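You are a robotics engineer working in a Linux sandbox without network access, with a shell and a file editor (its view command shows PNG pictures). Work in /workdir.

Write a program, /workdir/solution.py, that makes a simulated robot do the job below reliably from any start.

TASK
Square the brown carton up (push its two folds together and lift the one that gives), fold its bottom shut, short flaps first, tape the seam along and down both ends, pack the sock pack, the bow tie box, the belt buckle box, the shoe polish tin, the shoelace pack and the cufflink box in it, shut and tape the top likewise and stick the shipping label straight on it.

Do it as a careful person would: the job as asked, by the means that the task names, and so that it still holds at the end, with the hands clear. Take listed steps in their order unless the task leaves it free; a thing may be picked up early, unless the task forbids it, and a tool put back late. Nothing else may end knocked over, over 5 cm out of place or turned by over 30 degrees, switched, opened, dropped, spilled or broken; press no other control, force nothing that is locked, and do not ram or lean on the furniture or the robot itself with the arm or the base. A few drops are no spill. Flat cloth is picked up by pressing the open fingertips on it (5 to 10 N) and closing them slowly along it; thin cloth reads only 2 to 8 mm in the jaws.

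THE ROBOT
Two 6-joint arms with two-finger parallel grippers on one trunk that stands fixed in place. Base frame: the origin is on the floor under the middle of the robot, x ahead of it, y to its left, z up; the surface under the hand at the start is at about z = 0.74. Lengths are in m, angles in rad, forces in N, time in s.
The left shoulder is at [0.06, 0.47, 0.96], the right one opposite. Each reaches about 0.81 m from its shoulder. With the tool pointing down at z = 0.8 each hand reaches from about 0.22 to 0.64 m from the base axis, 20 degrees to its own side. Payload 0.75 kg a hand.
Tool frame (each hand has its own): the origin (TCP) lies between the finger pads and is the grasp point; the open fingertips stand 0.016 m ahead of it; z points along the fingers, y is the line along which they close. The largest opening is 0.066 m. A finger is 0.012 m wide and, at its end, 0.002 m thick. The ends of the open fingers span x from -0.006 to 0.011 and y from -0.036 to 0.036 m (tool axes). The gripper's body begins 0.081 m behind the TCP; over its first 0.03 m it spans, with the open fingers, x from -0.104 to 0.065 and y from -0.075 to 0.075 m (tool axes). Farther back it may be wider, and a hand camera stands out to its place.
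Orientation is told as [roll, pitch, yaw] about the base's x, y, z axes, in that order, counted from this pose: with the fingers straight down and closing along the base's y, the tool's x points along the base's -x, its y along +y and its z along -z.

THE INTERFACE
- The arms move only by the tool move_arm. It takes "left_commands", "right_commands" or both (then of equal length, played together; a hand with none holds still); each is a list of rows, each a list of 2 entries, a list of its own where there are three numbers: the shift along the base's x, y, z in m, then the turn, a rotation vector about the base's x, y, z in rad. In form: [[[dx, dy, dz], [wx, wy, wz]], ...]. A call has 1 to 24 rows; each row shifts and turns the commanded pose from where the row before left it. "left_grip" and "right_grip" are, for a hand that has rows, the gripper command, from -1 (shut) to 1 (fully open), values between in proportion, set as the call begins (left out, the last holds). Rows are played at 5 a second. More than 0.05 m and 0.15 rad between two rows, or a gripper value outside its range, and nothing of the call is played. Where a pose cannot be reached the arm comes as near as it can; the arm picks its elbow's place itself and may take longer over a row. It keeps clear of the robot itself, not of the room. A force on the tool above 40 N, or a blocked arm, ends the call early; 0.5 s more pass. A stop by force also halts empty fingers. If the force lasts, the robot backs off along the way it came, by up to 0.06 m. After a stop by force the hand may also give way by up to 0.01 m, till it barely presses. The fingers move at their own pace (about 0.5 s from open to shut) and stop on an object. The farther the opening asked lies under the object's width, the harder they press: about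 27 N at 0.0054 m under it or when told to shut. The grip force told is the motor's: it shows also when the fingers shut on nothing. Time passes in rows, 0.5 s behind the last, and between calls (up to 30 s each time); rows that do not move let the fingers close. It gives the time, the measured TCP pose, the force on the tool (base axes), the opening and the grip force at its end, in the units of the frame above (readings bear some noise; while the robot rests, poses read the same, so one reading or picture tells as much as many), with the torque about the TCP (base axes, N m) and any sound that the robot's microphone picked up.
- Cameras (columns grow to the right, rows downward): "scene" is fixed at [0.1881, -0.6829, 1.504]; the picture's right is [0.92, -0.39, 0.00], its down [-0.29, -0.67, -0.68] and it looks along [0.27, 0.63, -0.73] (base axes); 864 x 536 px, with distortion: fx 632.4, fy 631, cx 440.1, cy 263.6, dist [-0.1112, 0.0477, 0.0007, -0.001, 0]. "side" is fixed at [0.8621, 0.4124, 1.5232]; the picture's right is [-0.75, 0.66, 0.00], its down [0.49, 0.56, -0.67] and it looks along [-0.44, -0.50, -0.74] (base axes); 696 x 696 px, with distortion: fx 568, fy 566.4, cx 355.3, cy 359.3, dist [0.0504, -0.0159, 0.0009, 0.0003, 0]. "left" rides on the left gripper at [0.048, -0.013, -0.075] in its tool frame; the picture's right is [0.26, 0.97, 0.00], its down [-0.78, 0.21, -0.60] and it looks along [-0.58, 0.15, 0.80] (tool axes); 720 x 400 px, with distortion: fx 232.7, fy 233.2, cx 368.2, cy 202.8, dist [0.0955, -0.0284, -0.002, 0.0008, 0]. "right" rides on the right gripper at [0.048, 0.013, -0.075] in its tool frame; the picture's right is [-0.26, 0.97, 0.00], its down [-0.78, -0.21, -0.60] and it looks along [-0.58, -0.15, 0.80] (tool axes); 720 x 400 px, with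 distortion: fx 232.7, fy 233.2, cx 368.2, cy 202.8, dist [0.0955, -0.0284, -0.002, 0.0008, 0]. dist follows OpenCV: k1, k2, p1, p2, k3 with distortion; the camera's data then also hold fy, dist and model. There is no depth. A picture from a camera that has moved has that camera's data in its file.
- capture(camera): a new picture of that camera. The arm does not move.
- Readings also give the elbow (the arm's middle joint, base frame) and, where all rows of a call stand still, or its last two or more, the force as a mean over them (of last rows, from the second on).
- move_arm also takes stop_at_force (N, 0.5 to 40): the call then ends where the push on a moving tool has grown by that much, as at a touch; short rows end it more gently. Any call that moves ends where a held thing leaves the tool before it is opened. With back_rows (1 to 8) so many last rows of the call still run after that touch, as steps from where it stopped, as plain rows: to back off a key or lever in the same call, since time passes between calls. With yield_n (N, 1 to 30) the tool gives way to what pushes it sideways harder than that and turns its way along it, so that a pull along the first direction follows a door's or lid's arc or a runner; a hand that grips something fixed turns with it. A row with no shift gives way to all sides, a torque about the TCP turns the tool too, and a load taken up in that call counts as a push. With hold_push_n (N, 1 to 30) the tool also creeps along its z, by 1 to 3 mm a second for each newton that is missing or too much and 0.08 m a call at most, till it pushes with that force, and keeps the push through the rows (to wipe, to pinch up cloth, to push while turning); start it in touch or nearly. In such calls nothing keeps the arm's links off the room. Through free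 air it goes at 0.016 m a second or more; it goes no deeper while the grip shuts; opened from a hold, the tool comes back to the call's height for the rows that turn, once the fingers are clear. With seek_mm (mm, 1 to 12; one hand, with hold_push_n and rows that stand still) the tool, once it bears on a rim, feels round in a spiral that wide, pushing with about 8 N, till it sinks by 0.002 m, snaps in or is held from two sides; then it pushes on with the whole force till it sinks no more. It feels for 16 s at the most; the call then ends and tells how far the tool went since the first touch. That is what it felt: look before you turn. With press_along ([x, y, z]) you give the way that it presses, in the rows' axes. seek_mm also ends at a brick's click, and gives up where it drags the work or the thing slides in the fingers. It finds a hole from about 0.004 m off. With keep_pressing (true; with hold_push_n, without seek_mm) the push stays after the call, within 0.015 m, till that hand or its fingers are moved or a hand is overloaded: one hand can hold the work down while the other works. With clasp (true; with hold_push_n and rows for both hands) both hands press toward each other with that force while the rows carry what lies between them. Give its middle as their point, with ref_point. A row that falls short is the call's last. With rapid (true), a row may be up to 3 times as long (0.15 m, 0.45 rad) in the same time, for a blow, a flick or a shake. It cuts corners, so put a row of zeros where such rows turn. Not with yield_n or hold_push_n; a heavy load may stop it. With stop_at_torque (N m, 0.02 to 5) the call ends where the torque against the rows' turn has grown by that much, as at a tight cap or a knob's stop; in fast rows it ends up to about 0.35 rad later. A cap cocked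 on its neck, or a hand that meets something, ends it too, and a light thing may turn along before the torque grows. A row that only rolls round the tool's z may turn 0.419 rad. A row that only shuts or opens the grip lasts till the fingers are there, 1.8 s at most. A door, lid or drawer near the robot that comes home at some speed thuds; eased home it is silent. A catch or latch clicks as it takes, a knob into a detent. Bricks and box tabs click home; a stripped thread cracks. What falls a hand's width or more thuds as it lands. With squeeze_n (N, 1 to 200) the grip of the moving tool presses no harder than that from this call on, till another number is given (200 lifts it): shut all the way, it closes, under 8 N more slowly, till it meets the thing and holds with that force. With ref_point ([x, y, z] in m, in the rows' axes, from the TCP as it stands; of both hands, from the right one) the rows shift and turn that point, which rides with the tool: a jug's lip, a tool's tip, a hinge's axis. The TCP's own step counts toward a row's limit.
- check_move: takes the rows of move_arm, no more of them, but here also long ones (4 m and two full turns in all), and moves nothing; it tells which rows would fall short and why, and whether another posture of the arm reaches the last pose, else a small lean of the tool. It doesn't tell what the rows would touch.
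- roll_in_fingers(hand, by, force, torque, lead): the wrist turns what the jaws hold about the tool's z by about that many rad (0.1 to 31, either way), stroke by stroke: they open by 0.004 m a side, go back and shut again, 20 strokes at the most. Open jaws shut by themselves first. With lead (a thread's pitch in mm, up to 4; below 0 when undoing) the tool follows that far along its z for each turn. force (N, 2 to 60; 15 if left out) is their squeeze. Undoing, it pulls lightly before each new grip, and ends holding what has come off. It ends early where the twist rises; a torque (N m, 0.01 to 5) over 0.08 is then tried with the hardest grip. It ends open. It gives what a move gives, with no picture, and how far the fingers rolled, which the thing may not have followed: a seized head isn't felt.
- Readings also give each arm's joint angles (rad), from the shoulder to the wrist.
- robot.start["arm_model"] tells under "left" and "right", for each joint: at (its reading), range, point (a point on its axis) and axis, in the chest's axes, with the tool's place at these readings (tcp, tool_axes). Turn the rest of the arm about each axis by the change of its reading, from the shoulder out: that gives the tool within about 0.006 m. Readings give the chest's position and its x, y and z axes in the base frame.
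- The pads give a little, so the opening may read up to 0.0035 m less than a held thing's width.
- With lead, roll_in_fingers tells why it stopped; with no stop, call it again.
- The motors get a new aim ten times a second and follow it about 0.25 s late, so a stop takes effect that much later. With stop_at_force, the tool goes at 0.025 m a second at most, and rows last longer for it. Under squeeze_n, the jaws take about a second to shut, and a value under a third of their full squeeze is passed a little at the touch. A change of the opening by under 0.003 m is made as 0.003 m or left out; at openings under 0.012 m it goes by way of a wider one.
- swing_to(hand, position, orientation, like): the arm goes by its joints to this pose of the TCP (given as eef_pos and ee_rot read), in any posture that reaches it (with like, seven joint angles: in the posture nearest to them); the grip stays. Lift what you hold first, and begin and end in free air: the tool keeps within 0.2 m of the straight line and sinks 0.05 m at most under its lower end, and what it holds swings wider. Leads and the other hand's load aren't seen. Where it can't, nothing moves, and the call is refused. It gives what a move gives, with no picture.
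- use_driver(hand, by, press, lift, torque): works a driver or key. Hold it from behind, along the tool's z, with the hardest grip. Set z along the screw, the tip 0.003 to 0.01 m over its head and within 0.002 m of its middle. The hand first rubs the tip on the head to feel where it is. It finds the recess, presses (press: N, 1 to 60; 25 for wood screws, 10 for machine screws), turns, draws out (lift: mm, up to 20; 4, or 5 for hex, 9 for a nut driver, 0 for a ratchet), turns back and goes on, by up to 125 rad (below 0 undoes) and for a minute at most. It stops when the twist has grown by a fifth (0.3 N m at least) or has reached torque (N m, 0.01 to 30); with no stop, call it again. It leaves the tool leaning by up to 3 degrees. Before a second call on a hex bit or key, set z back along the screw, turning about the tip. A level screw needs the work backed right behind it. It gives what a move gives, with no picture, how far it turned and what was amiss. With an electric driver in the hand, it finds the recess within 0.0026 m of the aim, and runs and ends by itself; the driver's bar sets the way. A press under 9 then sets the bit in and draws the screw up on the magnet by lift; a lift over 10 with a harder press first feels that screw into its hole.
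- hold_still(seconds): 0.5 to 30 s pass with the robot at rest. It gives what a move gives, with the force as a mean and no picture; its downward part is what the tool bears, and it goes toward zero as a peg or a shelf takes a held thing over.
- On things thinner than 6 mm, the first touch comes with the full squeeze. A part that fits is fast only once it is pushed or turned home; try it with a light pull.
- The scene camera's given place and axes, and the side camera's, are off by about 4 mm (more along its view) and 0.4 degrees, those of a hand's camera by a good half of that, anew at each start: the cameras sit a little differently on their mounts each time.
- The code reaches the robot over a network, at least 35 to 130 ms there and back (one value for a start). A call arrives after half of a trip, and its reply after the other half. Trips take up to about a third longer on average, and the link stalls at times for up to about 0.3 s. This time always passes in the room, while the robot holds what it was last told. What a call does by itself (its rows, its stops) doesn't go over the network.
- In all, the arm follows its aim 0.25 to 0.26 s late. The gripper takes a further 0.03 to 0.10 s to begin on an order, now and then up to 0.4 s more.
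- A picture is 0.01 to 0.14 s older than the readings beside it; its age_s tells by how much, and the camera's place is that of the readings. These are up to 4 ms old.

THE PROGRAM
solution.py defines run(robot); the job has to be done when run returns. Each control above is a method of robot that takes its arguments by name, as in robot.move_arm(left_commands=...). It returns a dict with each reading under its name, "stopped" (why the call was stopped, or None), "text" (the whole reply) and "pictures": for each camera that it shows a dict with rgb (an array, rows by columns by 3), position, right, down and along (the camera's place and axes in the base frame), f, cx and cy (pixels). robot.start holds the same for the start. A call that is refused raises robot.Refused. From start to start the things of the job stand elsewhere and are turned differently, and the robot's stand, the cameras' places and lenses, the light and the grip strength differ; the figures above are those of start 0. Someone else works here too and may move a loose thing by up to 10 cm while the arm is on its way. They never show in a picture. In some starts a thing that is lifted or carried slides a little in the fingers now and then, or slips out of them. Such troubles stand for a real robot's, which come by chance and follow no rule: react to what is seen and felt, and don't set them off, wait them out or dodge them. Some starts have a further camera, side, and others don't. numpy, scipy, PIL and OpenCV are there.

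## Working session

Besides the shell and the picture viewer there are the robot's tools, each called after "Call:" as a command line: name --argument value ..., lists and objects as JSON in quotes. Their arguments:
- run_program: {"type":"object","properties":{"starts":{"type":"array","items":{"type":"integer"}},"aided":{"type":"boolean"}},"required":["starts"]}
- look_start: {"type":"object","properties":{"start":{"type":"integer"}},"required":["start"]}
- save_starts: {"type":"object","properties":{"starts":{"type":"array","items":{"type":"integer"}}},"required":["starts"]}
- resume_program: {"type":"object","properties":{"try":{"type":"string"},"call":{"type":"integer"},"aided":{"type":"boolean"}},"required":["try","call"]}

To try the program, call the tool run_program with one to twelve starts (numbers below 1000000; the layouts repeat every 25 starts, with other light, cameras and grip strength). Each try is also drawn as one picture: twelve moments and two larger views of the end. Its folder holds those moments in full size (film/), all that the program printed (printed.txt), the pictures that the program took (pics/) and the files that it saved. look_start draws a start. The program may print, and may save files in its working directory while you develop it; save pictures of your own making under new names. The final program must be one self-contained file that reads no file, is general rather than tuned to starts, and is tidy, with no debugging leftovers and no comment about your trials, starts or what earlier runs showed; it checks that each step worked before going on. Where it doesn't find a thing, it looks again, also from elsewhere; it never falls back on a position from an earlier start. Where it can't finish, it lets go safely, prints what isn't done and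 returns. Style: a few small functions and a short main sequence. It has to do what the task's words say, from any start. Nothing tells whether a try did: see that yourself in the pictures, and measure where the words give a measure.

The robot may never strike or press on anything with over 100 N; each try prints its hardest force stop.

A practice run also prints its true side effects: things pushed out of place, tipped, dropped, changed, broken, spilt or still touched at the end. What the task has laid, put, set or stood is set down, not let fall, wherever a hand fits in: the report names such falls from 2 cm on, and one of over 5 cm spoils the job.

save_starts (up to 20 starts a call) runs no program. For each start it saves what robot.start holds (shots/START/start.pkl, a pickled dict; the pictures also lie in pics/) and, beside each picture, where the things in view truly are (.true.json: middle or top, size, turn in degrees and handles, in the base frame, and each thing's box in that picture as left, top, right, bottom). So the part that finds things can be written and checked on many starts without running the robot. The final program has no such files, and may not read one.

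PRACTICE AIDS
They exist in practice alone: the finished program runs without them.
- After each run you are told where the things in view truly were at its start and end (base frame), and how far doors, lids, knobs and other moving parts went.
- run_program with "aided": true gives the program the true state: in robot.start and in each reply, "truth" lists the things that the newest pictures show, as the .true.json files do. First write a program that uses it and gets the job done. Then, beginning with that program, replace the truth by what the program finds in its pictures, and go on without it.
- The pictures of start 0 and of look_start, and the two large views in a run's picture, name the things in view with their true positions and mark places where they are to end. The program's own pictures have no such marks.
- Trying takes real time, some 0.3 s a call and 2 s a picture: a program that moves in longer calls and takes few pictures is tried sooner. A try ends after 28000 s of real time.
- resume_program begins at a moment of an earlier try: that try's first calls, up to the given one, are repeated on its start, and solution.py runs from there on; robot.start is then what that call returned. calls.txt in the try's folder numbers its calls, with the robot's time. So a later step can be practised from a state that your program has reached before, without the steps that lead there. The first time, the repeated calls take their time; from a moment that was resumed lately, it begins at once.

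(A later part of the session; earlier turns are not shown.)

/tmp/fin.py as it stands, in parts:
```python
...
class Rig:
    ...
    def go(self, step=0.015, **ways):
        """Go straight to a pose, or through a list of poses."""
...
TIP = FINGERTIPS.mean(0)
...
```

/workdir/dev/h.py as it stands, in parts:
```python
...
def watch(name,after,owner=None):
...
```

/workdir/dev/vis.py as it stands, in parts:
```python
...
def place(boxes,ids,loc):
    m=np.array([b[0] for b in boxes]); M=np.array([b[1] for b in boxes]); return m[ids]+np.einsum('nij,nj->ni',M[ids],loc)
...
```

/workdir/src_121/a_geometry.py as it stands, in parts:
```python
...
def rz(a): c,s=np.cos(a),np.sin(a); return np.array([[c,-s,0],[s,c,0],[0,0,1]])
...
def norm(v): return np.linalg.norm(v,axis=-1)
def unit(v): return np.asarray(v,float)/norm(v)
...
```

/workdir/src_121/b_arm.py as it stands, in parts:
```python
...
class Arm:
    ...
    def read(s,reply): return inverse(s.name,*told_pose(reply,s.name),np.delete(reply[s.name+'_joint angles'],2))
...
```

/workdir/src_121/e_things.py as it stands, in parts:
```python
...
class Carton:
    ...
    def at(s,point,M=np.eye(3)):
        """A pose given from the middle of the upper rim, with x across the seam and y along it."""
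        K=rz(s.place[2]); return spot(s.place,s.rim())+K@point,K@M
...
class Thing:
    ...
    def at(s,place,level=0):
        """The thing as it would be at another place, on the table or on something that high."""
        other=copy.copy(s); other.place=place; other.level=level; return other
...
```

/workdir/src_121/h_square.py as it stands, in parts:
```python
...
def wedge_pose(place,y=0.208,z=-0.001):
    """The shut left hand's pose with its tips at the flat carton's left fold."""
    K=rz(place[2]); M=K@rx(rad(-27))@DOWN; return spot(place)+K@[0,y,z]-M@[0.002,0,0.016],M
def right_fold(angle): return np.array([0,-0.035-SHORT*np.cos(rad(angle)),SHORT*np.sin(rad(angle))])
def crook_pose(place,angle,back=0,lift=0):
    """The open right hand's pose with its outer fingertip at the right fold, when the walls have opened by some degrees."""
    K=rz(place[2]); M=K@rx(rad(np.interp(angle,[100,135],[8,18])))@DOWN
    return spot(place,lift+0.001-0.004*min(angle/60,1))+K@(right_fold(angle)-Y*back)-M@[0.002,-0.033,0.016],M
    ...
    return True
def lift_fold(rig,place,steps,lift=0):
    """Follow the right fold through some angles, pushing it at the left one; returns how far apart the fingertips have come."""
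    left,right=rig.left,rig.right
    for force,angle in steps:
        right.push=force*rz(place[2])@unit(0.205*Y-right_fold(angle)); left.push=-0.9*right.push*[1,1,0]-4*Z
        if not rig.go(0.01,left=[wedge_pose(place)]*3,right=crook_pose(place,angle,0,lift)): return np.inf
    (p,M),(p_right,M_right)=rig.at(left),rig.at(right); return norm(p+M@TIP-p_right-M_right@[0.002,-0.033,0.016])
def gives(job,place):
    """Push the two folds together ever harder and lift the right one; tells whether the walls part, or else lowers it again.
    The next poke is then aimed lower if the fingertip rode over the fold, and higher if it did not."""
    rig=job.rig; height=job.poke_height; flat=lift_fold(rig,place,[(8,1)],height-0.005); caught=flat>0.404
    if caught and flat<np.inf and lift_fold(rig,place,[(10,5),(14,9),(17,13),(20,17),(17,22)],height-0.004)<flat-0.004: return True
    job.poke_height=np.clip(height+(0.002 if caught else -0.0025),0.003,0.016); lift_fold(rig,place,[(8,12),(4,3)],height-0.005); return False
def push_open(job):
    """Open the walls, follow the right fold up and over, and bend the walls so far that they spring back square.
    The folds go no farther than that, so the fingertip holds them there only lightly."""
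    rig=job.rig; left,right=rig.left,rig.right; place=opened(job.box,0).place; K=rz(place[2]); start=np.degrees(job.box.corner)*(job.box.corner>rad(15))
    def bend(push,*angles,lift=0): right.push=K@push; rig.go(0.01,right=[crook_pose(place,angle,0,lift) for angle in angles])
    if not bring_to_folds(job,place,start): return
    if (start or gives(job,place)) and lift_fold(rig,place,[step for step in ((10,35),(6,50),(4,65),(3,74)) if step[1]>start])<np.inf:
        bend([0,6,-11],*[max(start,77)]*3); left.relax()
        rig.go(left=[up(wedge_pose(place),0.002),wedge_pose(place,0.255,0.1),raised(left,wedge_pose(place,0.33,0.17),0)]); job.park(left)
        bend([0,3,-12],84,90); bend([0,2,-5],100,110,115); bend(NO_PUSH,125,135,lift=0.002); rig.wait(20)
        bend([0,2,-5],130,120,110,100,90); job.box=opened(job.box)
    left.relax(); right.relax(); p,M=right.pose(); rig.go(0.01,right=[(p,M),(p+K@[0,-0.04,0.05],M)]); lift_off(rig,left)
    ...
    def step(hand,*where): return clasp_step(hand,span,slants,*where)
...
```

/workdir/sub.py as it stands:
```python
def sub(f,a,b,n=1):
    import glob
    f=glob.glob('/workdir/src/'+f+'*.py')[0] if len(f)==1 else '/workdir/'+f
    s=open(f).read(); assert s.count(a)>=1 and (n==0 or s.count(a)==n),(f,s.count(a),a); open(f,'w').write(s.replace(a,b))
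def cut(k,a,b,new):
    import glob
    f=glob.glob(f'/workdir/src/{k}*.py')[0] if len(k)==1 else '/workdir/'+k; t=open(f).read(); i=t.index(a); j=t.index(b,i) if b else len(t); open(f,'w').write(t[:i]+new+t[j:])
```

```bash
cd /workdir; for s in 264:158:184 14:171:196; do IFS=: read n a b <<<"$s"; echo == $n; awk -v a=$a -v b=$b '($1+0>=a && $1+0<=b) || ($1=="##" && $2+0>=a && $2+0<=b+22 && $3=="box")' runs/120_start$n/log.txt | sed 's/  */ /g; s/ w [0-9.]*//; s/ rot \[[^]]*\]//; s/ q \[[^]]*\]//' | cut -c1-170 | head -44; done
```

```text
== 264
158 m l at [0.468 0.004 0.76 ] err [2 1 0] push [0. 0. 0.] F [-10.3, 10.4, 4.2]
158 m r at [ 0.485 -0.407 0.772] err [1 0 0] push [0. 0. 0.] F [-6.9, 0.0, 2.2]
159 m l at [0.467 0.004 0.76 ] err [1 1 0] push [0. 0. 0.] F [-7.8, 8.4, 2.7]
160 m l at [ 0.467 -0.008 0.756] err [ 1 -2 3] push [0. 0. 0.] F [-11.5, 11.5, 3.2]
160 m r at [ 0.486 -0.395 0.77 ] err [2 1 0] push [0. 0. 0.] F [-8.4, -0.9, 3.0]
161 m l at [ 0.467 -0.007 0.754] err [ 1 -1 1] push [ 0.3 -7.2 -4. ] F [4.5, 3.0, 2.7]
161 m r at [ 0.488 -0.393 0.77 ] err [4 2 0] push [-0.3 8. -0.1] F [-4.6, -8.3, 2.1]
162 m l at [ 0.448 -0.024 0.755] err [-18 -19 2] push [ 0.4 -9. -4. ] F [-4.2, 5.5, 1.7]
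162 m r at [ 0.483 -0.37 0.786] err [ 0 25 4] push [-0.4 10. -0.4] F [6.9, -0.1, -4.7]
163 m l at [ 0.441 -0.031 0.756] err [-25 -25 3] push [ 0.5 -12.6 -4. ] F [-2.7, 2.9, -0.1]
163 m r at [ 0.478 -0.36 0.795] err [-5 34 2] push [-0.6 14. -0.9] F [-0.1, -1.5, -5.2]
164 m l at [ 0.435 -0.037 0.758] err [-32 -31 4] push [ 0.7 -15.2 -4. ] F [-7.4, 9.0, 1.3]
164 m r at [ 0.476 -0.348 0.806] err [-7 43 1] push [-0.7 16.9 -1.6] F [0.4, -0.9, -5.2]
165 m l at [ 0.429 -0.043 0.76 ] err [-37 -37 6] push [ 0.8 -17.8 -4. ] F [-7.8, 7.9, 0.4]
165 m r at [ 0.472 -0.338 0.816] err [-11 49 0] push [-0.9 19.8 -2.5] F [0.0, -0.7, -5.5]
166 m l at [ 0.43 -0.043 0.759] err [-37 -37 6] push [ 0.7 -15.1 -4. ] F [-1.9, 1.0, 0.5]
166 m r at [ 0.471 -0.338 0.829] err [-11 45 0] push [-0.7 16.8 -2.7] F [0.9, 0.3, -5.7]
167 m l at [ 0.445 -0.029 0.757] err [-22 -23 4] push [ 0.4 -8.7 -4. ] F [-3.2, 2.9, 1.6]
167 m r at [ 0.475 -0.338 0.855] err [-7 26 -2] push [-0.4 9.7 -2.5] F [0.4, 0.0, -5.1]
168 m l at [ 0.453 -0.022 0.756] err [-14 -16 2] push [ 0.2 -5.1 -4. ] F [3.7, -4.2, 0.3]
168 m r at [ 0.476 -0.32 0.888] err [-5 14 -1] push [-0.2 5.6 -2.1] F [0.2, -1.3, -5.9]
169 m l at [ 0.457 -0.017 0.754] err [-10 -11 1] push [ 0.1 -3.2 -4. ] F [2.6, -3.4, 1.1]
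169 m r at [ 0.475 -0.288 0.912] err [-4 9 1] push [-0.2 3.6 -1.8] F [-4.9, -2.4, -3.1]
170 m l at [ 0.457 -0.016 0.754] err [ -9 -10 1] push [ 0.1 -2.3 -4. ] F [0.3, -2.1, 2.1]
170 m r at [ 0.474 -0.267 0.919] err [-4 5 -1] push [-0.1 2.6 -1.5] F [-9.9, -5.3, -1.5]
171 m r at [ 0.468 -0.252 0.908] err [ -9 12 -15] push [ -0.3 6. -11. ] F [-5.3, -3.2, 0.9]
172 m l at [0.458 0.116 0.927] err [-3 0 3] push [0. 0. 0.] F [10.3, -7.3, -2.0]
173 m l at [0.249 0.754 1.041] err [110 -12 1] push [0. 0. 0.] F [4.3, 4.7, 2.6]
174 m l at [0.141 0.763 1.042] err [ 1 -3 2] push [0. 0. 0.] F [1.6, 4.6, 3.1]
175 m r at [ 0.468 -0.221 0.907] err [ -9 5 -21] push [ -0.1 3. -12. ] F [-9.3, -6.6, -0.1]
176 m r at [ 0.468 -0.151 0.905] err [-5 4 -9] push [-0.1 2. -5. ] F [-9.2, -6.4, -0.4]
177 m r at [ 0.473 -0.108 0.885] err [2 1 0] push [0. 0. 0.] F [-6.9, -4.0, 0.7]
179 m r at [ 0.471 -0.221 0.919] err [-5 4 -9] push [-0.1 2. -5. ] F [10.9, 5.5, -1.0]
180 m r at [ 0.476 -0.266 0.979] err [-2 -1 1] push [0. 0. 0.] F [0.2, 0.9, -4.7]
181 m l at [0.501 0.181 1.042] err [ 51 100 13] push [0. 0. 0.] F [-10.1, 4.2, -3.7]
182 m l at [0.446 0.082 1.034] err [-5 1 4] push [0. 0. 0.] F [-9.9, 5.5, -3.5]
183 capture left
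184 m l at [ 0.291 -0.015 1.035] err [-2 3 0] push [0. 0. 0.] F [4.4, -13.2, 3.0]
## 193 box 161452 L 0.96 3s [ 0.475 -0.253] 7.7 c2 [1 0 0 0] ERR [-1 -1 0] -0.3 | ([0.465, -0.168, 0.742], -82.0, 0) wall 2 bot 0 0 0 -0 top 0 0 0 -0
## 193 box 161452 L 0.96 2s [ 0.475 -0.253] 7.7 c2 [1 0 0 0] ERR [-1 -1 0] -0.3 | ([0.465, -0.168, 0.742], -82.0, 0) wall 2 bot 0 0 0 -0 top 0 0 0 -0
## 193 box 161452 L 0.96 2s [ 0.475 -0.253] 7.7 c2 [1 0 0 0] ERR [-1 -1 0] -0.3 | ([0.465, -0.168, 0.742], -82.0, 0) wall 2 bot 0 0 0 -0 top 0 0 0 -0
== 14
171 m l at [0.465 0.015 0.761] err [3 2 0] push [0. 0. 0.] F [-0.5, 1.7, 3.7]
171 m r at [ 0.506 -0.397 0.771] err [ 0 -1 -1] push [0. 0. 0.] F [8.6, 1.0, -4.7]
172 m l at [0.462 0.012 0.761] err [-1 0 1] push [0. 0. 0.] F [-2.0, 2.9, 3.8]
172 m r at [ 0.506 -0.397 0.773] err [ 0 -2 0] push [0. 0. 0.] F [5.5, 0.8, -4.6]
173 m l at [0.463 0.003 0.755] err [ 0 -1 2] push [0. 0. 0.] F [-9.4, 9.6, 2.3]
173 m r at [ 0.505 -0.384 0.771] err [0 0 0] push [0. 0. 0.] F [-4.1, -1.1, 1.9]
174 m l at [0.462 0.002 0.755] err [-1 -2 2] push [ 0.8 -7.2 -4. ] F [-1.0, 6.9, 2.2]
174 m r at [ 0.505 -0.382 0.77 ] err [0 2 1] push [-0.9 8. -0.1] F [-0.6, -6.6, 2.8]
175 m l at [ 0.446 -0.012 0.756] err [-18 -16 3] push [ 1. -8.9 -4. ] F [-5.2, 5.9, 2.3]
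175 m r at [ 0.5 -0.356 0.784] err [-5 27 2] push [-1.1 9.9 -0.4] F [0.3, -0.7, -6.0]
176 m l at [ 0.441 -0.019 0.757] err [-22 -23 4] push [ 1.3 -12.5 -4. ] F [-7.4, 8.0, 2.2]
176 m r at [ 0.5 -0.345 0.798] err [-5 37 4] push [-1.5 13.9 -0.9] F [4.2, 1.1, -4.3]
177 m l at [ 0.436 -0.024 0.758] err [-28 -28 5] push [ 1.6 -15.1 -4. ] F [-3.0, 4.7, -0.2]
177 m r at [ 0.496 -0.335 0.807] err [-9 45 2] push [-1.8 16.8 -1.6] F [0.4, -1.0, -5.1]
178 m l at [ 0.432 -0.03 0.761] err [-32 -34 8] push [ 1.9 -17.8 -4. ] F [-2.9, 3.9, 0.3]
178 m r at [ 0.492 -0.324 0.818] err [-12 53 2] push [-2.1 19.7 -2.5] F [0.0, -1.0, -5.5]
179 m l at [ 0.431 -0.03 0.76 ] err [-32 -34 7] push [ 1.6 -15. -4. ] F [-1.2, 1.0, 0.4]
179 m r at [ 0.492 -0.323 0.831] err [-12 48 1] push [-1.8 16.7 -2.7] F [0.1, 0.6, -5.9]
180 m l at [ 0.445 -0.018 0.76 ] err [-18 -22 6] push [ 0.9 -8.7 -4. ] F [2.9, -3.0, 0.8]
180 m r at [ 0.494 -0.325 0.856] err [-8 28 0] push [-1. 9.6 -2.5] F [0.4, 1.1, -5.8]
181 m l at [ 0.451 -0.01 0.757] err [-12 -14 4] push [ 0.5 -5. -4. ] F [2.7, -2.8, 1.6]
181 m r at [ 0.495 -0.309 0.888] err [-4 14 0] push [-0.6 5.6 -2.1] F [0.4, -0.6, -5.2]
182 m l at [ 0.453 -0.006 0.754] err [-11 -9 1] push [ 0.3 -3.2 -4. ] F [-4.2, 3.7, 4.0]
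182 m r at [ 0.491 -0.278 0.913] err [-3 9 1] push [-0.4 3.6 -1.8] F [0.2, -0.9, -4.9]
183 m l at [ 0.454 -0.004 0.754] err [-9 -8 0] push [ 0.3 -2.3 -4. ] F [-8.7, 5.8, 4.4]
183 m r at [ 0.49 -0.255 0.921] err [-2 6 0] push [-0.3 2.6 -1.5] F [-9.9, -4.9, -1.1]
184 m r at [ 0.481 -0.238 0.909] err [-10 15 -14] push [ -0.6 6. -11. ] F [-5.6, -4.3, 1.0]
185 m l at [0.449 0.124 0.924] err [-2 -1 -1] push [0. 0. 0.] F [8.9, -7.7, -0.3]
186 m l at [0.174 0.762 1.036] err [36 -3 -1] push [0. 0. 0.] F [3.2, 4.1, 2.2]
187 m l at [0.139 0.763 1.036] err [ 1 -3 -1] push [0. 0. 0.] F [1.4, 4.8, 2.8]
188 m r at [ 0.479 -0.211 0.909] err [ -8 4 -18] push [ -0.3 3. -12. ] F [-9.5, -7.0, -0.9]
189 m r at [ 0.475 -0.142 0.908] err [-4 3 -6] push [-0.2 2. -5. ] F [-9.4, -7.5, -0.3]
190 m r at [ 0.476 -0.099 0.889] err [1 0 4] push [0. 0. 0.] F [-9.4, -7.4, 0.3]
192 m r at [ 0.483 -0.211 0.92 ] err [-4 4 -7] push [-0.2 2. -5. ] F [11.7, 7.8, 0.0]
193 m r at [ 0.489 -0.254 0.979] err [-2 1 2] push [0. 0. 0.] F [1.2, 1.3, -4.3]
194 m l at [0.504 0.192 1.039] err [ 51 100 10] push [0. 0. 0.] F [-9.6, 3.4, -3.3]
195 m l at [0.451 0.089 1.03 ] err [-2 -2 0] push [0. 0. 0.] F [-10.0, 6.7, -2.1]
196 capture left
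## 206 box 0 L 0.17 4s [ 0.475 -0.126] 6.1 c90 [0 0 0 0] ERR [ 8 26 0] -4.9 | ([0.467, -0.152, 0.742], -79.0, 0) wall 2 bot 0 0 0 0 top 0 0 0 0
## 206 box 163529 L 0.97 2s [ 0.485 -0.237] 11.0 c2 [1 0 0 0] ERR [ 2 -1 0] -0.0 | ([0.467, -0.152, 0.742], -79.0, 0) wall 2 bot 0 0 0 0 top 0 0 0 0
## 206 box 163529 L 0.97 3s [ 0.485 -0.237] 11.0 c2 [1 0 0 0] ERR [ 2 -1 0] -0.0 | ([0.467, -0.152, 0.742], -79.0, 0) wall 2 bot 0 0 0 0 top 0 0 0 0
```

```bash
cd /workdir; python3 - <<'E'
exec(open('/workdir/sub.py').read())
cut('h','def lift_fold(','def push_open(','''def lift_fold(rig,place,steps,lift=0):
    """Follow the right fold through some angles, pushing it at the left one.
    Returns how far apart the fingertips have come: 0 if one has slipped over its fold, and infinity if the arms were stopped."""
    left,right=rig.left,rig.right; apart=np.inf
    for force,angle in steps:
        across=0.205*Y-right_fold(angle); right.push=force*rz(place[2])@unit(across); left.push=-0.9*right.push*[1,1,0]-4*Z
        if not rig.go(0.01,left=[wedge_pose(place)]*3,right=crook_pose(place,angle,0,lift)): return np.inf
        (p,M),(p_right,M_right)=rig.at(left),rig.at(right); apart=norm(p+M@TIP-p_right-M_right@[0.002,-0.033,0.016])
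        if angle<30 and apart<norm(across)-0.02: return 0
    return apart
def gives(job,place):
    """Push the two folds together ever harder and lift the right one; tells whether the walls part, or else lowers it again.
    The next poke is then aimed lower if the fingertip slipped over the fold, and higher if it did not."""
    rig=job.rig; height=job.poke_height; flat=lift_fold(rig,place,[(8,1)],height-0.005)
    apart=lift_fold(rig,place,[(10,5),(14,9),(17,13),(20,17),(17,22)],height-0.004) if 0.404<flat<np.inf else 0
    if 0<apart<flat-0.004: return True
    if apart: lift_fold(rig,place,[(8,12),(4,3)],height-0.005)
    job.poke_height=np.clip(height+(0.002 if apart else -0.0025),0.003,0.016); return False
''')
sub('h','lift_fold(rig,place,[step for step in ((10,35),(6,50),(4,65),(3,74)) if step[1]>start])<np.inf:','lift_fold(rig,place,[step for step in ((10,35),(6,50),(4,65),(3,74)) if step[1]>start])<np.inf:')
sub('h','left,right=rig.left,rig.right; apart=np.inf\n','left,right=rig.left,rig.right; apart=0\n')
E
python3 - <<'E'
import re,glob,numpy as np,collections
pat=re.compile(r'^(\d+) m ([lr]) at \[([^\]]*)\] err \[([^\]]*)\] rot \[[^\]]*\] push \[([^\]]*)\]')
D=[]
for f in sorted(glob.glob('/workdir/runs/*/log.txt')):
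    if int(f.split('/')[3][:3])<60: continue
    T=open(f).read()
    if '## STEP 1 ' not in T: continue
    C=collections.defaultdict(dict)
    for m in map(pat.match,T.split('## STEP 1 ')[1].split('## STEP 2')[0].split('\n')):
        if m: C[int(m[1])][m[2]]=[np.array(m[k].split(),float) for k in (4,5)]
    for c in C:
        if 'r' in C[c] and 'l' in C[c] and abs(np.linalg.norm(C[c]['r'][1])-8)<0.15 and abs(C[c]['r'][1][2]+0.1)<0.06 and all('l' in C.get(c+k,{}) and 'r' in C[c+k] and np.linalg.norm(C[c+k]['r'][1])>9 for k in range(1,7)):
            D.append(max((C[c+k]['r'][0]-C[c+k]['l'][0])@C[c+k]['r'][1]/np.linalg.norm(C[c+k]['r'][1]) for k in range(6)))
print(np.round(sorted(D)).astype(int))
E
cat > /tmp/expw.py <<'E'
watch('lift_fold',lambda out,t,rig,place,steps,lift=0:log('##',COUNT[0],'fold',steps[-1:],round(out,4),round(lift,4)))
E
EXP=/tmp/expw.py ./mk 2
```

```text
[ 0  1  1  1  1  1  1  1  1  2  2  2  2  2  2  2  2  2  2  2  2  2  2  3
  3  3  3  3  3  3  3  3  3  3  3  3  3  3  3  4  4  4  4  4  4  4  4  4
  4  4  4  4  4  4  4  4  4  4  5  5  5  5  5  5  5  5  5  5  5  5  5  5
  5  5  5  5  5  5  6  6  6  6  6  6  6  6  6  6  6  6  7  7  7  7  7  7
  7  7 59 61 73 75 78 79 84 85 86 86]
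```

Call:
run_program --starts '[264,14,114,36]' --aided true

```text
start 264: the program ran to its end; ended at 522 s after 243 calls; force stops 0; side effects: none; picture: runs/121_start264/film.png
truly, at the start (base frame, m): brown carton middle [0.48, -0.135, 0.742], turned -90.0 degrees; sock pack middle [0.355, 0.07, 0.759], turned -87.0 degrees; brown carton inside top [0.433, -0.135, 0.828], turned -90.0 degrees; bow tie box middle [0.441, 0.099, 0.753], turned 5.0 degrees; belt buckle box middle [0.51, 0.193, 0.752], turned -94.0 degrees; shoe polish tin middle [0.312, 0.247, 0.751], turned -89.0 degrees; shoelace pack middle [0.446, 0.033, 0.75], turned -7.0 degrees; cufflink box middle [0.543, 0.098, 0.755], turned 154.0 degrees; shipping label middle [0.64, 0.125, 0.815], turned -90.0 degrees; small sail middle [0.405, 0.282, 0.779], turned -90.0 degrees; small sail middle [0.405, 0.337, 0.779], turned -90.0 degrees; brown carton front bottom flap middle [0.384, -0.135, 0.742], turned to 0.0 degrees (shut 90.0, open 0.0); brown carton left bottom flap middle [0.388, -0.1, 0.749], turned to 0.0 degrees (shut 90.0, open 0.0); brown carton back bottom flap middle [0.384, -0.305, 0.752], turned to 0.0 degrees (shut 90.0, open 0.0); sail stand middle [0.405, 0.335, 0.77], turned -90.0 degrees; brown carton left wall middle [0.48, -0.1, 0.749], turned to 2.0 degrees (shut 90.0, open 0.0)
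truly, at the end (base frame, m): brown carton middle [0.452, -0.15, 0.742], turned -80.0 degrees; sock pack middle [0.322, 0.141, 0.759], turned 10.0 degrees; brown carton inside top [0.406, -0.158, 0.828], turned -80.0 degrees; bow tie box middle [0.441, 0.099, 0.753], turned 5.0 degrees; belt buckle box middle [0.51, 0.193, 0.752], turned -94.0 degrees; shoe polish tin middle [0.312, 0.247, 0.751], turned -89.0 degrees; shoelace pack middle [0.42, 0.187, 0.75], turned 43.0 degrees; cufflink box middle [0.543, 0.098, 0.755], turned 154.0 degrees; shipping label middle [0.64, 0.125, 0.815], turned -90.0 degrees; ship cabin middle [0.37, 0.815, 0.759], turned -82.0 degrees; lifeboat middle [0.355, 0.665, 0.748], turned -100.0 degrees; large sail middle [0.405, 0.932, 0.784], turned -90.0 degrees; model cannon middle [0.356, 0.532, 0.751], turned -115.0 degrees
truly, parts that move: brown carton front bottom flap turns from 90 (shut) to 0 (open) degrees: 0 at the start, 0 to 0.4 on the way, 0.4 at the end; brown carton left bottom flap turns from 90 (shut) to 0 (open) degrees: 0 at the start, 0 to 0 on the way, 0 at the end; brown carton back bottom flap turns from 90 (shut) to 0 (open) degrees: 0 at the start, 0 to 0 on the way, 0 at the end; brown carton left wall turns from 90 (shut) to 0 (open) degrees: 2 at the start, 2 to 135 on the way, 92.4 at the end; brown carton right bottom flap turns from 90 (shut) to 0 (open) degrees: -0 at the start, -0 to -0 on the way, -0 at the end; brown carton back wall turns from 90 (shut) to 0 (open) degrees: 178 at the start, 45 to 178 on the way, 87.6 at the end; brown carton right wall turns from 90 (shut) to 0 (open) degrees: 2 at the start, 2 to 135 on the way, 92.4 at the end; brown carton back top flap turns from 90 (shut)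 to 0 (open) degrees: 0 at the start, 0 to 0 on the way, 0 at the end
done 1

start 14: the program ran to its end; ended at 503 s after 227 calls; force stops 0; side effects: none; picture: runs/121_start14/film.png
truly, at the start (base frame, m): brown carton middle [0.48, -0.135, 0.742], turned -90.0 degrees; sock pack middle [0.355, 0.07, 0.759], turned -87.0 degrees; brown carton inside top [0.433, -0.135, 0.828], turned -90.0 degrees; bow tie box middle [0.441, 0.099, 0.753], turned 5.0 degrees; belt buckle box middle [0.51, 0.193, 0.752], turned -94.0 degrees; shoe polish tin middle [0.312, 0.247, 0.751], turned -89.0 degrees; shoelace pack middle [0.446, 0.033, 0.75], turned -7.0 degrees; cufflink box middle [0.543, 0.098, 0.755], turned 154.0 degrees; shipping label middle [0.64, 0.125, 0.815], turned -90.0 degrees; small sail middle [0.405, 0.282, 0.779], turned -90.0 degrees; brown carton left bottom flap middle [0.388, -0.1, 0.749], turned to 0.0 degrees (shut 90.0, open 0.0); small sail middle [0.405, 0.337, 0.779], turned -90.0 degrees; brown carton front bottom flap middle [0.384, -0.135, 0.742], turned to 0.0 degrees (shut 90.0, open 0.0); topmast middle [0.54, 0.255, 0.783], turned -70.0 degrees; sail stand middle [0.405, 0.335, 0.77], turned -90.0 degrees; brown carton left wall middle [0.48, -0.1, 0.749], turned to 2.0 degrees (shut 90.0, open 0.0)
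truly, at the end (base frame, m): brown carton middle [0.46, -0.153, 0.742], turned -81.0 degrees; sock pack middle [0.326, 0.144, 0.759], turned 0.0 degrees; brown carton inside top [0.414, -0.16, 0.828], turned -81.0 degrees; bow tie box middle [0.441, 0.099, 0.753], turned 5.0 degrees; belt buckle box middle [0.51, 0.193, 0.752], turned -94.0 degrees; shoe polish tin middle [0.312, 0.247, 0.751], turned -89.0 degrees; shoelace pack middle [0.638, 0.237, 0.75], turned -47.0 degrees; cufflink box middle [0.543, 0.098, 0.755], turned 154.0 degrees; shipping label middle [0.64, 0.125, 0.815], turned -90.0 degrees; ship cabin middle [0.37, 0.815, 0.759], turned -82.0 degrees; lifeboat middle [0.355, 0.665, 0.748], turned -100.0 degrees; large sail middle [0.405, 0.932, 0.784], turned -90.0 degrees; model cannon middle [0.356, 0.532, 0.751], turned -115.0 degrees
truly, parts that move: brown carton left bottom flap turns from 90 (shut) to 0 (open) degrees: 0 at the start, 0 to 0 on the way, 0 at the end; brown carton front bottom flap turns from 90 (shut) to 0 (open) degrees: 0 at the start, 0 to 0.3 on the way, 0.3 at the end; brown carton left wall turns from 90 (shut) to 0 (open) degrees: 2 at the start, 2 to 118 on the way, 93.1 at the end; brown carton back bottom flap turns from 90 (shut) to 0 (open) degrees: 0 at the start, 0 to 0 on the way, 0 at the end; brown carton right bottom flap turns from 90 (shut) to 0 (open) degrees: -0 at the start, -0 to -0 on the way, -0 at the end; brown carton back wall turns from 90 (shut) to 0 (open) degrees: 178 at the start, 45 to 178 on the way, 86.9 at the end; brown carton right wall turns from 90 (shut) to 0 (open) degrees: 2 at the start, 2 to 135 on the way, 93.1 at the end; brown carton back top flap turns from 90 (shut)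 to 0 (open) degrees: 0 at the start, 0 to 0 on the way, 0 at the end
done 1

start 114: the program ran to its end; ended at 540 s after 246 calls; force stops 0; side effects: none; picture: runs/121_start114/film.png
truly, at the start (base frame, m): brown carton middle [0.48, -0.135, 0.742], turned -90.0 degrees; sock pack middle [0.355, 0.07, 0.759], turned -87.0 degrees; brown carton inside top [0.433, -0.135, 0.828], turned -90.0 degrees; bow tie box middle [0.441, 0.099, 0.753], turned 5.0 degrees; belt buckle box middle [0.51, 0.193, 0.752], turned -94.0 degrees; shoe polish tin middle [0.312, 0.247, 0.751], turned -89.0 degrees; shoelace pack middle [0.446, 0.033, 0.75], turned -7.0 degrees; cufflink box middle [0.543, 0.098, 0.755], turned 154.0 degrees; shipping label middle [0.64, 0.125, 0.815], turned -90.0 degrees; small sail middle [0.405, 0.282, 0.779], turned -90.0 degrees; brown carton left bottom flap middle [0.388, -0.1, 0.749], turned to 0.0 degrees (shut 90.0, open 0.0); small sail middle [0.405, 0.337, 0.779], turned -90.0 degrees; brown carton front bottom flap middle [0.384, -0.135, 0.742], turned to 0.0 degrees (shut 90.0, open 0.0); topmast middle [0.54, 0.255, 0.783], turned -70.0 degrees; brown carton left wall middle [0.48, -0.1, 0.749], turned to 2.0 degrees (shut 90.0, open 0.0); sail stand middle [0.405, 0.335, 0.77], turned -90.0 degrees
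truly, at the end (base frame, m): brown carton middle [0.461, -0.134, 0.742], turned -81.0 degrees; sock pack middle [0.314, 0.141, 0.759], turned 9.0 degrees; brown carton inside top [0.415, -0.141, 0.828], turned -81.0 degrees; bow tie box middle [0.441, 0.1, 0.753], turned 5.0 degrees; belt buckle box middle [0.51, 0.193, 0.752], turned -94.0 degrees; shoe polish tin middle [0.312, 0.247, 0.751], turned -89.0 degrees; shoelace pack middle [0.4, 0.174, 0.75], turned 9.0 degrees; cufflink box middle [0.543, 0.098, 0.755], turned 154.0 degrees; shipping label middle [0.64, 0.125, 0.815], turned -90.0 degrees; ship cabin middle [0.37, 0.815, 0.759], turned -82.0 degrees; lifeboat middle [0.355, 0.665, 0.748], turned -100.0 degrees; large sail middle [0.405, 0.932, 0.784], turned -90.0 degrees; model cannon middle [0.356, 0.532, 0.751], turned -115.0 degrees
truly, parts that move: brown carton left bottom flap turns from 90 (shut) to 0 (open) degrees: 0 at the start, 0 to 0 on the way, 0 at the end; brown carton front bottom flap turns from 90 (shut) to 0 (open) degrees: 0 at the start, 0 to 0.2 on the way, 0.1 at the end; brown carton left wall turns from 90 (shut) to 0 (open) degrees: 2 at the start, 2 to 135 on the way, 89.3 at the end; brown carton back bottom flap turns from 90 (shut) to 0 (open) degrees: 0 at the start, 0 to 0 on the way, 0 at the end; brown carton right bottom flap turns from 90 (shut) to 0 (open) degrees: -0 at the start, -0 to -0 on the way, -0 at the end; brown carton back wall turns from 90 (shut) to 0 (open) degrees: 178 at the start, 45 to 178 on the way, 90.7 at the end; brown carton right wall turns from 90 (shut) to 0 (open) degrees: 2 at the start, 2 to 135 on the way, 89.3 at the end; brown carton back top flap turns from 90 (shut) to 0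 (open) degrees: 0 at the start, 0 to 0 on the way, 0 at the end
done 1

start 36: the program ran to its end; ended at 538 s after 240 calls; force stops 0; side effects: none; picture: runs/121_start36/film.png
truly, at the start (base frame, m): brown carton middle [0.48, -0.085, 0.742], turned -90.0 degrees; sock pack middle [0.356, 0.097, 0.759], turned 85.0 degrees; brown carton inside top [0.433, -0.085, 0.828], turned -90.0 degrees; bow tie box middle [0.44, 0.12, 0.753], turned -92.0 degrees; belt buckle box middle [0.44, 0.227, 0.752], turned -87.0 degrees; shoe polish tin middle [0.507, 0.178, 0.751], turned -87.0 degrees; shoelace pack middle [0.61, 0.275, 0.75], turned 0.0 degrees; cufflink box middle [0.318, 0.214, 0.755], turned 92.0 degrees; shipping label middle [0.64, 0.175, 0.815], turned -90.0 degrees; small sail middle [0.405, 0.331, 0.779], turned -90.0 degrees; small sail middle [0.405, 0.386, 0.779], turned -90.0 degrees; topmast middle [0.54, 0.305, 0.783], turned -70.0 degrees; small sail middle [0.405, 0.441, 0.779], turned -90.0 degrees; brown carton left bottom flap middle [0.388, -0.05, 0.749], turned to 0.0 degrees (shut 90.0, open 0.0); sail stand middle [0.405, 0.385, 0.77], turned -90.0 degrees; brown carton front bottom flap middle [0.384, -0.085, 0.742], turned to 0.0 degrees (shut 90.0, open 0.0)
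truly, at the end (base frame, m): brown carton middle [0.47, -0.11, 0.742], turned -92.0 degrees; sock pack middle [0.324, 0.142, 0.759], turned 179.0 degrees; brown carton inside top [0.423, -0.108, 0.828], turned -92.0 degrees; bow tie box middle [0.649, 0.348, 0.753], turned -36.0 degrees; belt buckle box middle [0.44, 0.227, 0.752], turned -87.0 degrees; shoe polish tin middle [0.507, 0.178, 0.751], turned -87.0 degrees; shoelace pack middle [0.61, 0.275, 0.75], turned 0.0 degrees; cufflink box middle [0.318, 0.214, 0.755], turned 92.0 degrees; shipping label middle [0.64, 0.175, 0.815], turned -90.0 degrees; lifeboat middle [0.355, 0.715, 0.748], turned -100.0 degrees; ship cabin middle [0.37, 0.865, 0.759], turned -82.0 degrees; model cannon middle [0.356, 0.582, 0.751], turned -115.0 degrees; large sail middle [0.405, 0.981, 0.784], turned -90.0 degrees
truly, parts that move: brown carton left bottom flap turns from 90 (shut) to 0 (open) degrees: 0 at the start, 0 to 0 on the way, 0 at the end; brown carton front bottom flap turns from 90 (shut) to 0 (open) degrees: 0 at the start, 0 to 0.2 on the way, 0.2 at the end; brown carton left wall turns from 90 (shut) to 0 (open) degrees: 2 at the start, 2 to 135 on the way, 90.1 at the end; brown carton back bottom flap turns from 90 (shut) to 0 (open) degrees: 0 at the start, 0 to 0 on the way, 0 at the end; brown carton right bottom flap turns from 90 (shut) to 0 (open) degrees: -0 at the start, -0 to -0 on the way, 0 at the end; brown carton back wall turns from 90 (shut) to 0 (open) degrees: 178 at the start, 45 to 178 on the way, 89.9 at the end; brown carton right wall turns from 90 (shut) to 0 (open) degrees: 2 at the start, 2 to 135 on the way, 90.1 at the end; brown carton back top flap turns from 90 (shut) to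 0 (open) degrees: 0 at the start, 0 to 0 on the way, 0 at the end
done 1
```

```bash
cd /workdir; for d in runs/121_*; do echo $d; grep "## .* fold" $d/log.txt | cut -c1-80; done; python3 final.py; cp solution.py final_122.py; rm -rf src_122; cp -r src src_122; python3 -m pyflakes solution.py 2>&1 | head -3; grep -n "def lift_fold" -A45 solution.py
```

```text
runs/121_start114
## 163 fold [(8, 1)] 0 0.005
## 214 fold [(8, 1)] 0.4119 0.0025
## 219 fold [(17, 22)] 0.4033 0.0035
## 223 fold [(3, 74)] 0.337 0
runs/121_start14
## 160 fold [(8, 1)] 0 0.005
## 194 fold [(8, 1)] 0.409 0.0025
## 199 fold [(17, 22)] 0.401 0.0035
## 203 fold [(3, 74)] 0.3371 0
runs/121_start264
## 158 fold [(8, 1)] 0 0.005
## 210 fold [(8, 1)] 0.4105 0.0025
## 215 fold [(17, 22)] 0.4032 0.0035
## 219 fold [(3, 74)] 0.3377 0
runs/121_start36
## 139 fold [(8, 1)] 0 0.005
## 207 fold [(8, 1)] 0.4118 0.0025
## 212 fold [(17, 22)] 0.4038 0.0035
## 216 fold [(3, 74)] 0.3382 0
3280 lines, longest 118 over 0
python3.13: No module named pyflakes
2199:def lift_fold(rig, place, steps, lift=0):
2200-    """Follow the right fold through some angles, pushing it at the left one. Returns how far apart the fingertips
2201-    have come: 0 if one has slipped over its fold, and infinity if the arms were stopped.
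2202-    """
2203-    left, right = rig.left, rig.right
2204-    apart = 0
2205-    for force, angle in steps:
2206-        across = 0.205 * Y - right_fold(angle)
2207-        right.push = force * rz(place[2]) @ unit(across)
2208-        left.push = -0.9 * right.push * [1, 1, 0] - 4 * Z
2209-        if not rig.go(0.01, left=[wedge_pose(place)] * 3, right=crook_pose(place, angle, 0, lift)):
2210-            return np.inf
2211-        (p, M), (p_right, M_right) = rig.at(left), rig.at(right)
2212-        apart = norm(p + M @ TIP - p_right - M_right @ [0.002, -0.033, 0.016])
2213-        if angle < 30 and apart < norm(across) - 0.02:
2214-            return 0
2215-    return apart
2216-
2217-
2218-def gives(job, place):
2219-    """Push the two folds together ever harder and lift the right one; tells whether the walls part, or else lowers it
2220-    again. The next poke is then aimed lower if the fingertip slipped over the fold, and higher if it did not.
2221-    """
2222-    rig = job.rig
2223-    height = job.poke_height
2224-    flat = lift_fold(rig, place, [(8, 1)], height - 0.005)
2225-    apart = (
2226-        lift_fold(rig, place, [(10, 5), (14, 9), (17, 13), (20, 17), (17, 22)], height - 0.004)
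2227-        if 0.404 < flat < np.inf else 0
2228-    )
2229-    if 0 < apart < flat - 0.004:
2230-        return True
2231-    if apart:
2232-        lift_fold(rig, place, [(8, 12), (4, 3)], height - 0.005)
2233-    job.poke_height = np.clip(height + (0.002 if apart else -0.0025), 0.003, 0.016)
2234-    return False
2235-
2236-
2237-def push_open(job):
2238-    """Open the walls, follow the right fold up and over, and bend the walls so far that they spring back square. The
2239-    folds go no farther than that, so the fingertip holds them there only lightly.
2240-    """
2241-    rig = job.rig
2242-    left, right = rig.left, rig.right
2243-    place = opened(job.box, 0).place
2244-    K = rz(place[2])
```

Call:
run_program --starts '[270,272,289,334,273,274,275,276,277,278,279,280]' --aided false

```text
start 270: the program ran to its end; ended at 1920 s after 1043 calls; force stops 0; side effects: none; picture: runs/122_start270/film.png
truly, at the start (base frame, m): brown carton middle [0.456, -0.089, 0.742], turned -86.0 degrees; sock pack middle [0.338, 0.167, 0.759], turned -107.0 degrees; brown carton inside top [0.409, -0.092, 0.828], turned -86.0 degrees; bow tie box middle [0.44, 0.103, 0.753], turned -104.0 degrees; belt buckle box middle [0.432, 0.251, 0.752], turned -89.0 degrees; shoe polish tin middle [0.518, 0.205, 0.751], turned 60.0 degrees; shoelace pack middle [0.544, 0.097, 0.75], turned -123.0 degrees; cufflink box middle [0.612, 0.327, 0.755], turned -158.0 degrees; shipping label middle [0.661, 0.182, 0.815], turned -84.0 degrees; brown carton left bottom flap middle [0.361, -0.06, 0.749], turned to 0.0 degrees (shut 90.0, open 0.0); brown carton front bottom flap middle [0.36, -0.095, 0.742], turned to 0.0 degrees (shut 90.0, open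 0.0); brown carton left wall middle [0.454, -0.054, 0.749], turned to 2.0 degrees (shut 90.0, open 0.0); brown carton back bottom flap middle [0.371, -0.264, 0.752], turned to 0.0 degrees (shut 90.0, open 0.0); brown carton back wall middle [0.467, -0.258, 0.752], turned to 178.0 degrees (shut 90.0, open 0.0); brown carton right bottom flap middle [0.377, -0.299, 0.745], turned to -0.0 degrees (shut 90.0, open 0.0); brown carton left top flap middle [0.546, -0.047, 0.749], turned to 0.0 degrees (shut 90.0, open 0.0)
truly, at the end (base frame, m): brown carton middle [0.431, -0.008, 0.795], turned -34.0 degrees; sock pack middle [0.405, -0.053, 0.766], turned -34.0 degrees; brown carton inside top [0.383, -0.08, 0.748], turned -34.0 degrees; bow tie box middle [0.364, -0.109, 0.76], turned -42.0 degrees; shoe polish tin middle [0.402, -0.051, 0.82], turned 90.0 degrees; shoelace pack middle [0.366, -0.11, 0.783], turned 145.0 degrees; cufflink box middle [0.367, -0.112, 0.808], turned -124.0 degrees; shipping label middle [0.408, -0.047, 0.85], turned -124.0 degrees; lifeboat middle [0.355, 0.715, 0.748], turned -100.0 degrees; ship cabin middle [0.37, 0.865, 0.759], turned -82.0 degrees; model cannon middle [0.356, 0.582, 0.751], turned -115.0 degrees; large sail middle [0.405, 0.981, 0.784], turned -90.0 degrees
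truly, parts that move: brown carton left bottom flap turns from 90 (shut) to 0 (open) degrees: 0 at the start, 0 to 161 on the way, 89.7 at the end; brown carton front bottom flap turns from 90 (shut) to 0 (open) degrees: 0 at the start, -38.3 to 90.5 on the way, 90 at the end; brown carton left wall turns from 90 (shut) to 0 (open) degrees: 2 at the start, 2 to 90.2 on the way, 88.9 at the end; brown carton back bottom flap turns from 90 (shut) to 0 (open) degrees: 0 at the start, -42.2 to 90.4 on the way, 90 at the end; brown carton back wall turns from 90 (shut) to 0 (open) degrees: 178 at the start, 45 to 178 on the way, 91.1 at the end; brown carton right bottom flap turns from 90 (shut) to 0 (open) degrees: -0 at the start, -0 to 158 on the way, 89.7 at the end; brown carton left top flap turns from 90 (shut) to 0 (open) degrees: 0 at the start, 0 to 160.8 on the way, 94.8 at the end; brown carton right wall turns from 90 (shut) to 0 (open) degrees: 2 at the start, 2 to 135 on the way, 88.9 at the end

start 272: the program ran to its end; ended at 1974 s after 1080 calls; force stops 0; side effects: none; picture: runs/122_start272/film.png
truly, at the start (base frame, m): brown carton middle [0.48, -0.085, 0.742], turned -90.0 degrees; sock pack middle [0.355, 0.12, 0.759], turned -87.0 degrees; brown carton inside top [0.433, -0.085, 0.828], turned -90.0 degrees; bow tie box middle [0.44, 0.12, 0.753], turned -92.0 degrees; belt buckle box middle [0.44, 0.227, 0.752], turned -87.0 degrees; shoe polish tin middle [0.523, 0.225, 0.751], turned -90.0 degrees; shoelace pack middle [0.542, 0.14, 0.75], turned -146.0 degrees; cufflink box middle [0.335, 0.243, 0.755], turned -34.0 degrees; shipping label middle [0.64, 0.175, 0.815], turned -90.0 degrees; small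 sail middle [0.405, 0.331, 0.779], turned -90.0 degrees; brown carton left bottom flap middle [0.388, -0.05, 0.749], turned to 0.0 degrees (shut 90.0, open 0.0); brown carton front bottom flap middle [0.384, -0.085, 0.742], turned to 0.0 degrees (shut 90.0, open 0.0); small sail middle [0.405, 0.386, 0.779], turned -90.0 degrees; brown carton left wall middle [0.48, -0.05, 0.749], turned to 2.0 degrees (shut 90.0, open 0.0); brown carton back bottom flap middle [0.384, -0.255, 0.752], turned to 0.0 degrees (shut 90.0, open 0.0); sail stand middle [0.405, 0.385, 0.77], turned -90.0 degrees
truly, at the end (base frame, m): brown carton middle [0.432, 0.001, 0.795], turned -34.0 degrees; sock pack middle [0.408, -0.04, 0.766], turned 147.0 degrees; brown carton inside top [0.384, -0.071, 0.748], turned -34.0 degrees; bow tie box middle [0.366, -0.099, 0.76], turned -34.0 degrees; belt buckle box middle [0.406, -0.042, 0.797], turned 147.0 degrees; shoe polish tin middle [0.403, -0.041, 0.82], turned -153.0 degrees; shoelace pack middle [0.366, -0.098, 0.783], turned 146.0 degrees; cufflink box middle [0.369, -0.1, 0.808], turned -123.0 degrees; shipping label middle [0.408, -0.036, 0.85], turned -124.0 degrees; lifeboat middle [0.355, 0.715, 0.748], turned -100.0 degrees; ship cabin middle [0.37, 0.865, 0.759], turned -82.0 degrees; model cannon middle [0.356, 0.582, 0.751], turned -115.0 degrees; large sail middle [0.405, 0.981, 0.784], turned -90.0 degrees
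truly, parts that move: brown carton left bottom flap turns from 90 (shut) to 0 (open) degrees: 0 at the start, 0 to 158.8 on the way, 89.7 at the end; brown carton front bottom flap turns from 90 (shut) to 0 (open) degrees: 0 at the start, -38.1 to 90.6 on the way, 90 at the end; brown carton left wall turns from 90 (shut) to 0 (open) degrees: 2 at the start, 2 to 135 on the way, 89.1 at the end; brown carton back bottom flap turns from 90 (shut) to 0 (open) degrees: 0 at the start, -42.4 to 90.6 on the way, 90 at the end; brown carton right bottom flap turns from 90 (shut) to 0 (open) degrees: -0 at the start, -0 to 163.4 on the way, 89.7 at the end; brown carton back wall turns from 90 (shut) to 0 (open) degrees: 178 at the start, 45 to 178 on the way, 90.9 at the end; brown carton right wall turns from 90 (shut) to 0 (open) degrees: 2 at the start, 2 to 135 on the way, 89.1 at the end; brown carton back top flap turns from 90 (shut) to 0 (open) degrees: 0 at the start, -39.2 to 90.6 on the way, 90.1 at the end

start 289: the program ran to its end; ended at 2019 s after 1086 calls; force stops 0; side effects: none; picture: runs/122_start289/film.png
truly, at the start (base frame, m): brown carton middle [0.48, -0.135, 0.742], turned -90.0 degrees; sock pack middle [0.355, 0.07, 0.759], turned -87.0 degrees; brown carton inside top [0.433, -0.135, 0.828], turned -90.0 degrees; bow tie box middle [0.441, 0.099, 0.753], turned 5.0 degrees; belt buckle box middle [0.51, 0.193, 0.752], turned -94.0 degrees; shoe polish tin middle [0.312, 0.247, 0.751], turned -89.0 degrees; shoelace pack middle [0.446, 0.033, 0.75], turned -7.0 degrees; cufflink box middle [0.543, 0.098, 0.755], turned 154.0 degrees; shipping label middle [0.64, 0.125, 0.815], turned -90.0 degrees; small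 sail middle [0.405, 0.281, 0.779], turned -90.0 degrees; brown carton left bottom flap middle [0.388, -0.1, 0.749], turned to 0.0 degrees (shut 90.0, open 0.0); brown carton front bottom flap middle [0.384, -0.135, 0.742], turned to 0.0 degrees (shut 90.0, open 0.0); small sail middle [0.405, 0.336, 0.779], turned -90.0 degrees; sail stand middle [0.405, 0.335, 0.77], turned -90.0 degrees; small sail middle [0.405, 0.391, 0.779], turned -90.0 degrees; brown carton left wall middle [0.48, -0.1, 0.749], turned to 2.0 degrees (shut 90.0, open 0.0)
truly, at the end (base frame, m): brown carton middle [0.429, -0.002, 0.795], turned -34.0 degrees; sock pack middle [0.406, -0.044, 0.766], turned 147.0 degrees; brown carton inside top [0.381, -0.074, 0.748], turned -34.0 degrees; bow tie box middle [0.361, -0.103, 0.76], turned 139.0 degrees; belt buckle box middle [0.406, -0.042, 0.797], turned 150.0 degrees; shoe polish tin middle [0.403, -0.041, 0.82], turned 176.0 degrees; shoelace pack middle [0.362, -0.101, 0.783], turned -34.0 degrees; cufflink box middle [0.362, -0.102, 0.808], turned 139.0 degrees; shipping label middle [0.404, -0.042, 0.85], turned -123.0 degrees; ship cabin middle [0.37, 0.815, 0.759], turned -82.0 degrees; lifeboat middle [0.355, 0.665, 0.748], turned -100.0 degrees; large sail middle [0.405, 0.931, 0.784], turned -90.0 degrees; model cannon middle [0.356, 0.532, 0.751], turned -115.0 degrees
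truly, parts that move: brown carton left bottom flap turns from 90 (shut) to 0 (open) degrees: 0 at the start, 0 to 153.8 on the way, 89.7 at the end; brown carton front bottom flap turns from 90 (shut) to 0 (open) degrees: 0 at the start, -38 to 90.7 on the way, 90 at the end; brown carton left wall turns from 90 (shut) to 0 (open) degrees: 2 at the start, 2 to 135 on the way, 89.7 at the end; brown carton back bottom flap turns from 90 (shut) to 0 (open) degrees: 0 at the start, -42.7 to 90.7 on the way, 90 at the end; brown carton right bottom flap turns from 90 (shut) to 0 (open) degrees: -0 at the start, -0 to 163.3 on the way, 89.9 at the end; brown carton back wall turns from 90 (shut) to 0 (open) degrees: 178 at the start, 45 to 178 on the way, 90.2 at the end; brown carton right wall turns from 90 (shut) to 0 (open) degrees: 2 at the start, 2 to 135 on the way, 89.8 at the end; brown carton back top flap turns from 90 (shut) to 0 (open) degrees: 0 at the start, -38.4 to 90.5 on the way, 90 at the end

start 334: the program ran to its end; ended at 2282 s after 1185 calls; force stops 1, the hardest at 40 N; side effects: kit hull was pushed out of place; picture: runs/122_start334/film.png
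truly, at the start (base frame, m): brown carton middle [0.574, -0.297, 0.742], turned -92.0 degrees; sock pack middle [0.342, -0.022, 0.759], turned -84.0 degrees; brown carton inside top [0.527, -0.295, 0.828], turned -92.0 degrees; bow tie box middle [0.387, -0.153, 0.753], turned -91.0 degrees; belt buckle box middle [0.445, 0.036, 0.752], turned -87.0 degrees; shoe polish tin middle [0.546, 0.01, 0.751], turned -94.0 degrees; shoelace pack middle [0.501, -0.094, 0.75], turned -156.0 degrees; cufflink box middle [0.31, 0.101, 0.755], turned 12.0 degrees; shipping label middle [0.64, -0.085, 0.815], turned -85.0 degrees; small sail middle [0.405, 0.131, 0.779], turned -90.0 degrees; brown carton back bottom flap middle [0.471, -0.463, 0.752], turned to 0.0 degrees (shut 90.0, open 0.0); small sail middle [0.405, 0.186, 0.779], turned -90.0 degrees; brown carton right bottom flap middle [0.473, -0.498, 0.745], turned to -0.0 degrees (shut 90.0, open 0.0); brown carton front bottom flap middle [0.477, -0.293, 0.742], turned to 0.0 degrees (shut 90.0, open 0.0); brown carton back wall middle [0.567, -0.467, 0.752], turned to 178.0 degrees (shut 90.0, open 0.0); brown carton left bottom flap middle [0.483, -0.258, 0.749], turned to 0.0 degrees (shut 90.0, open 0.0)
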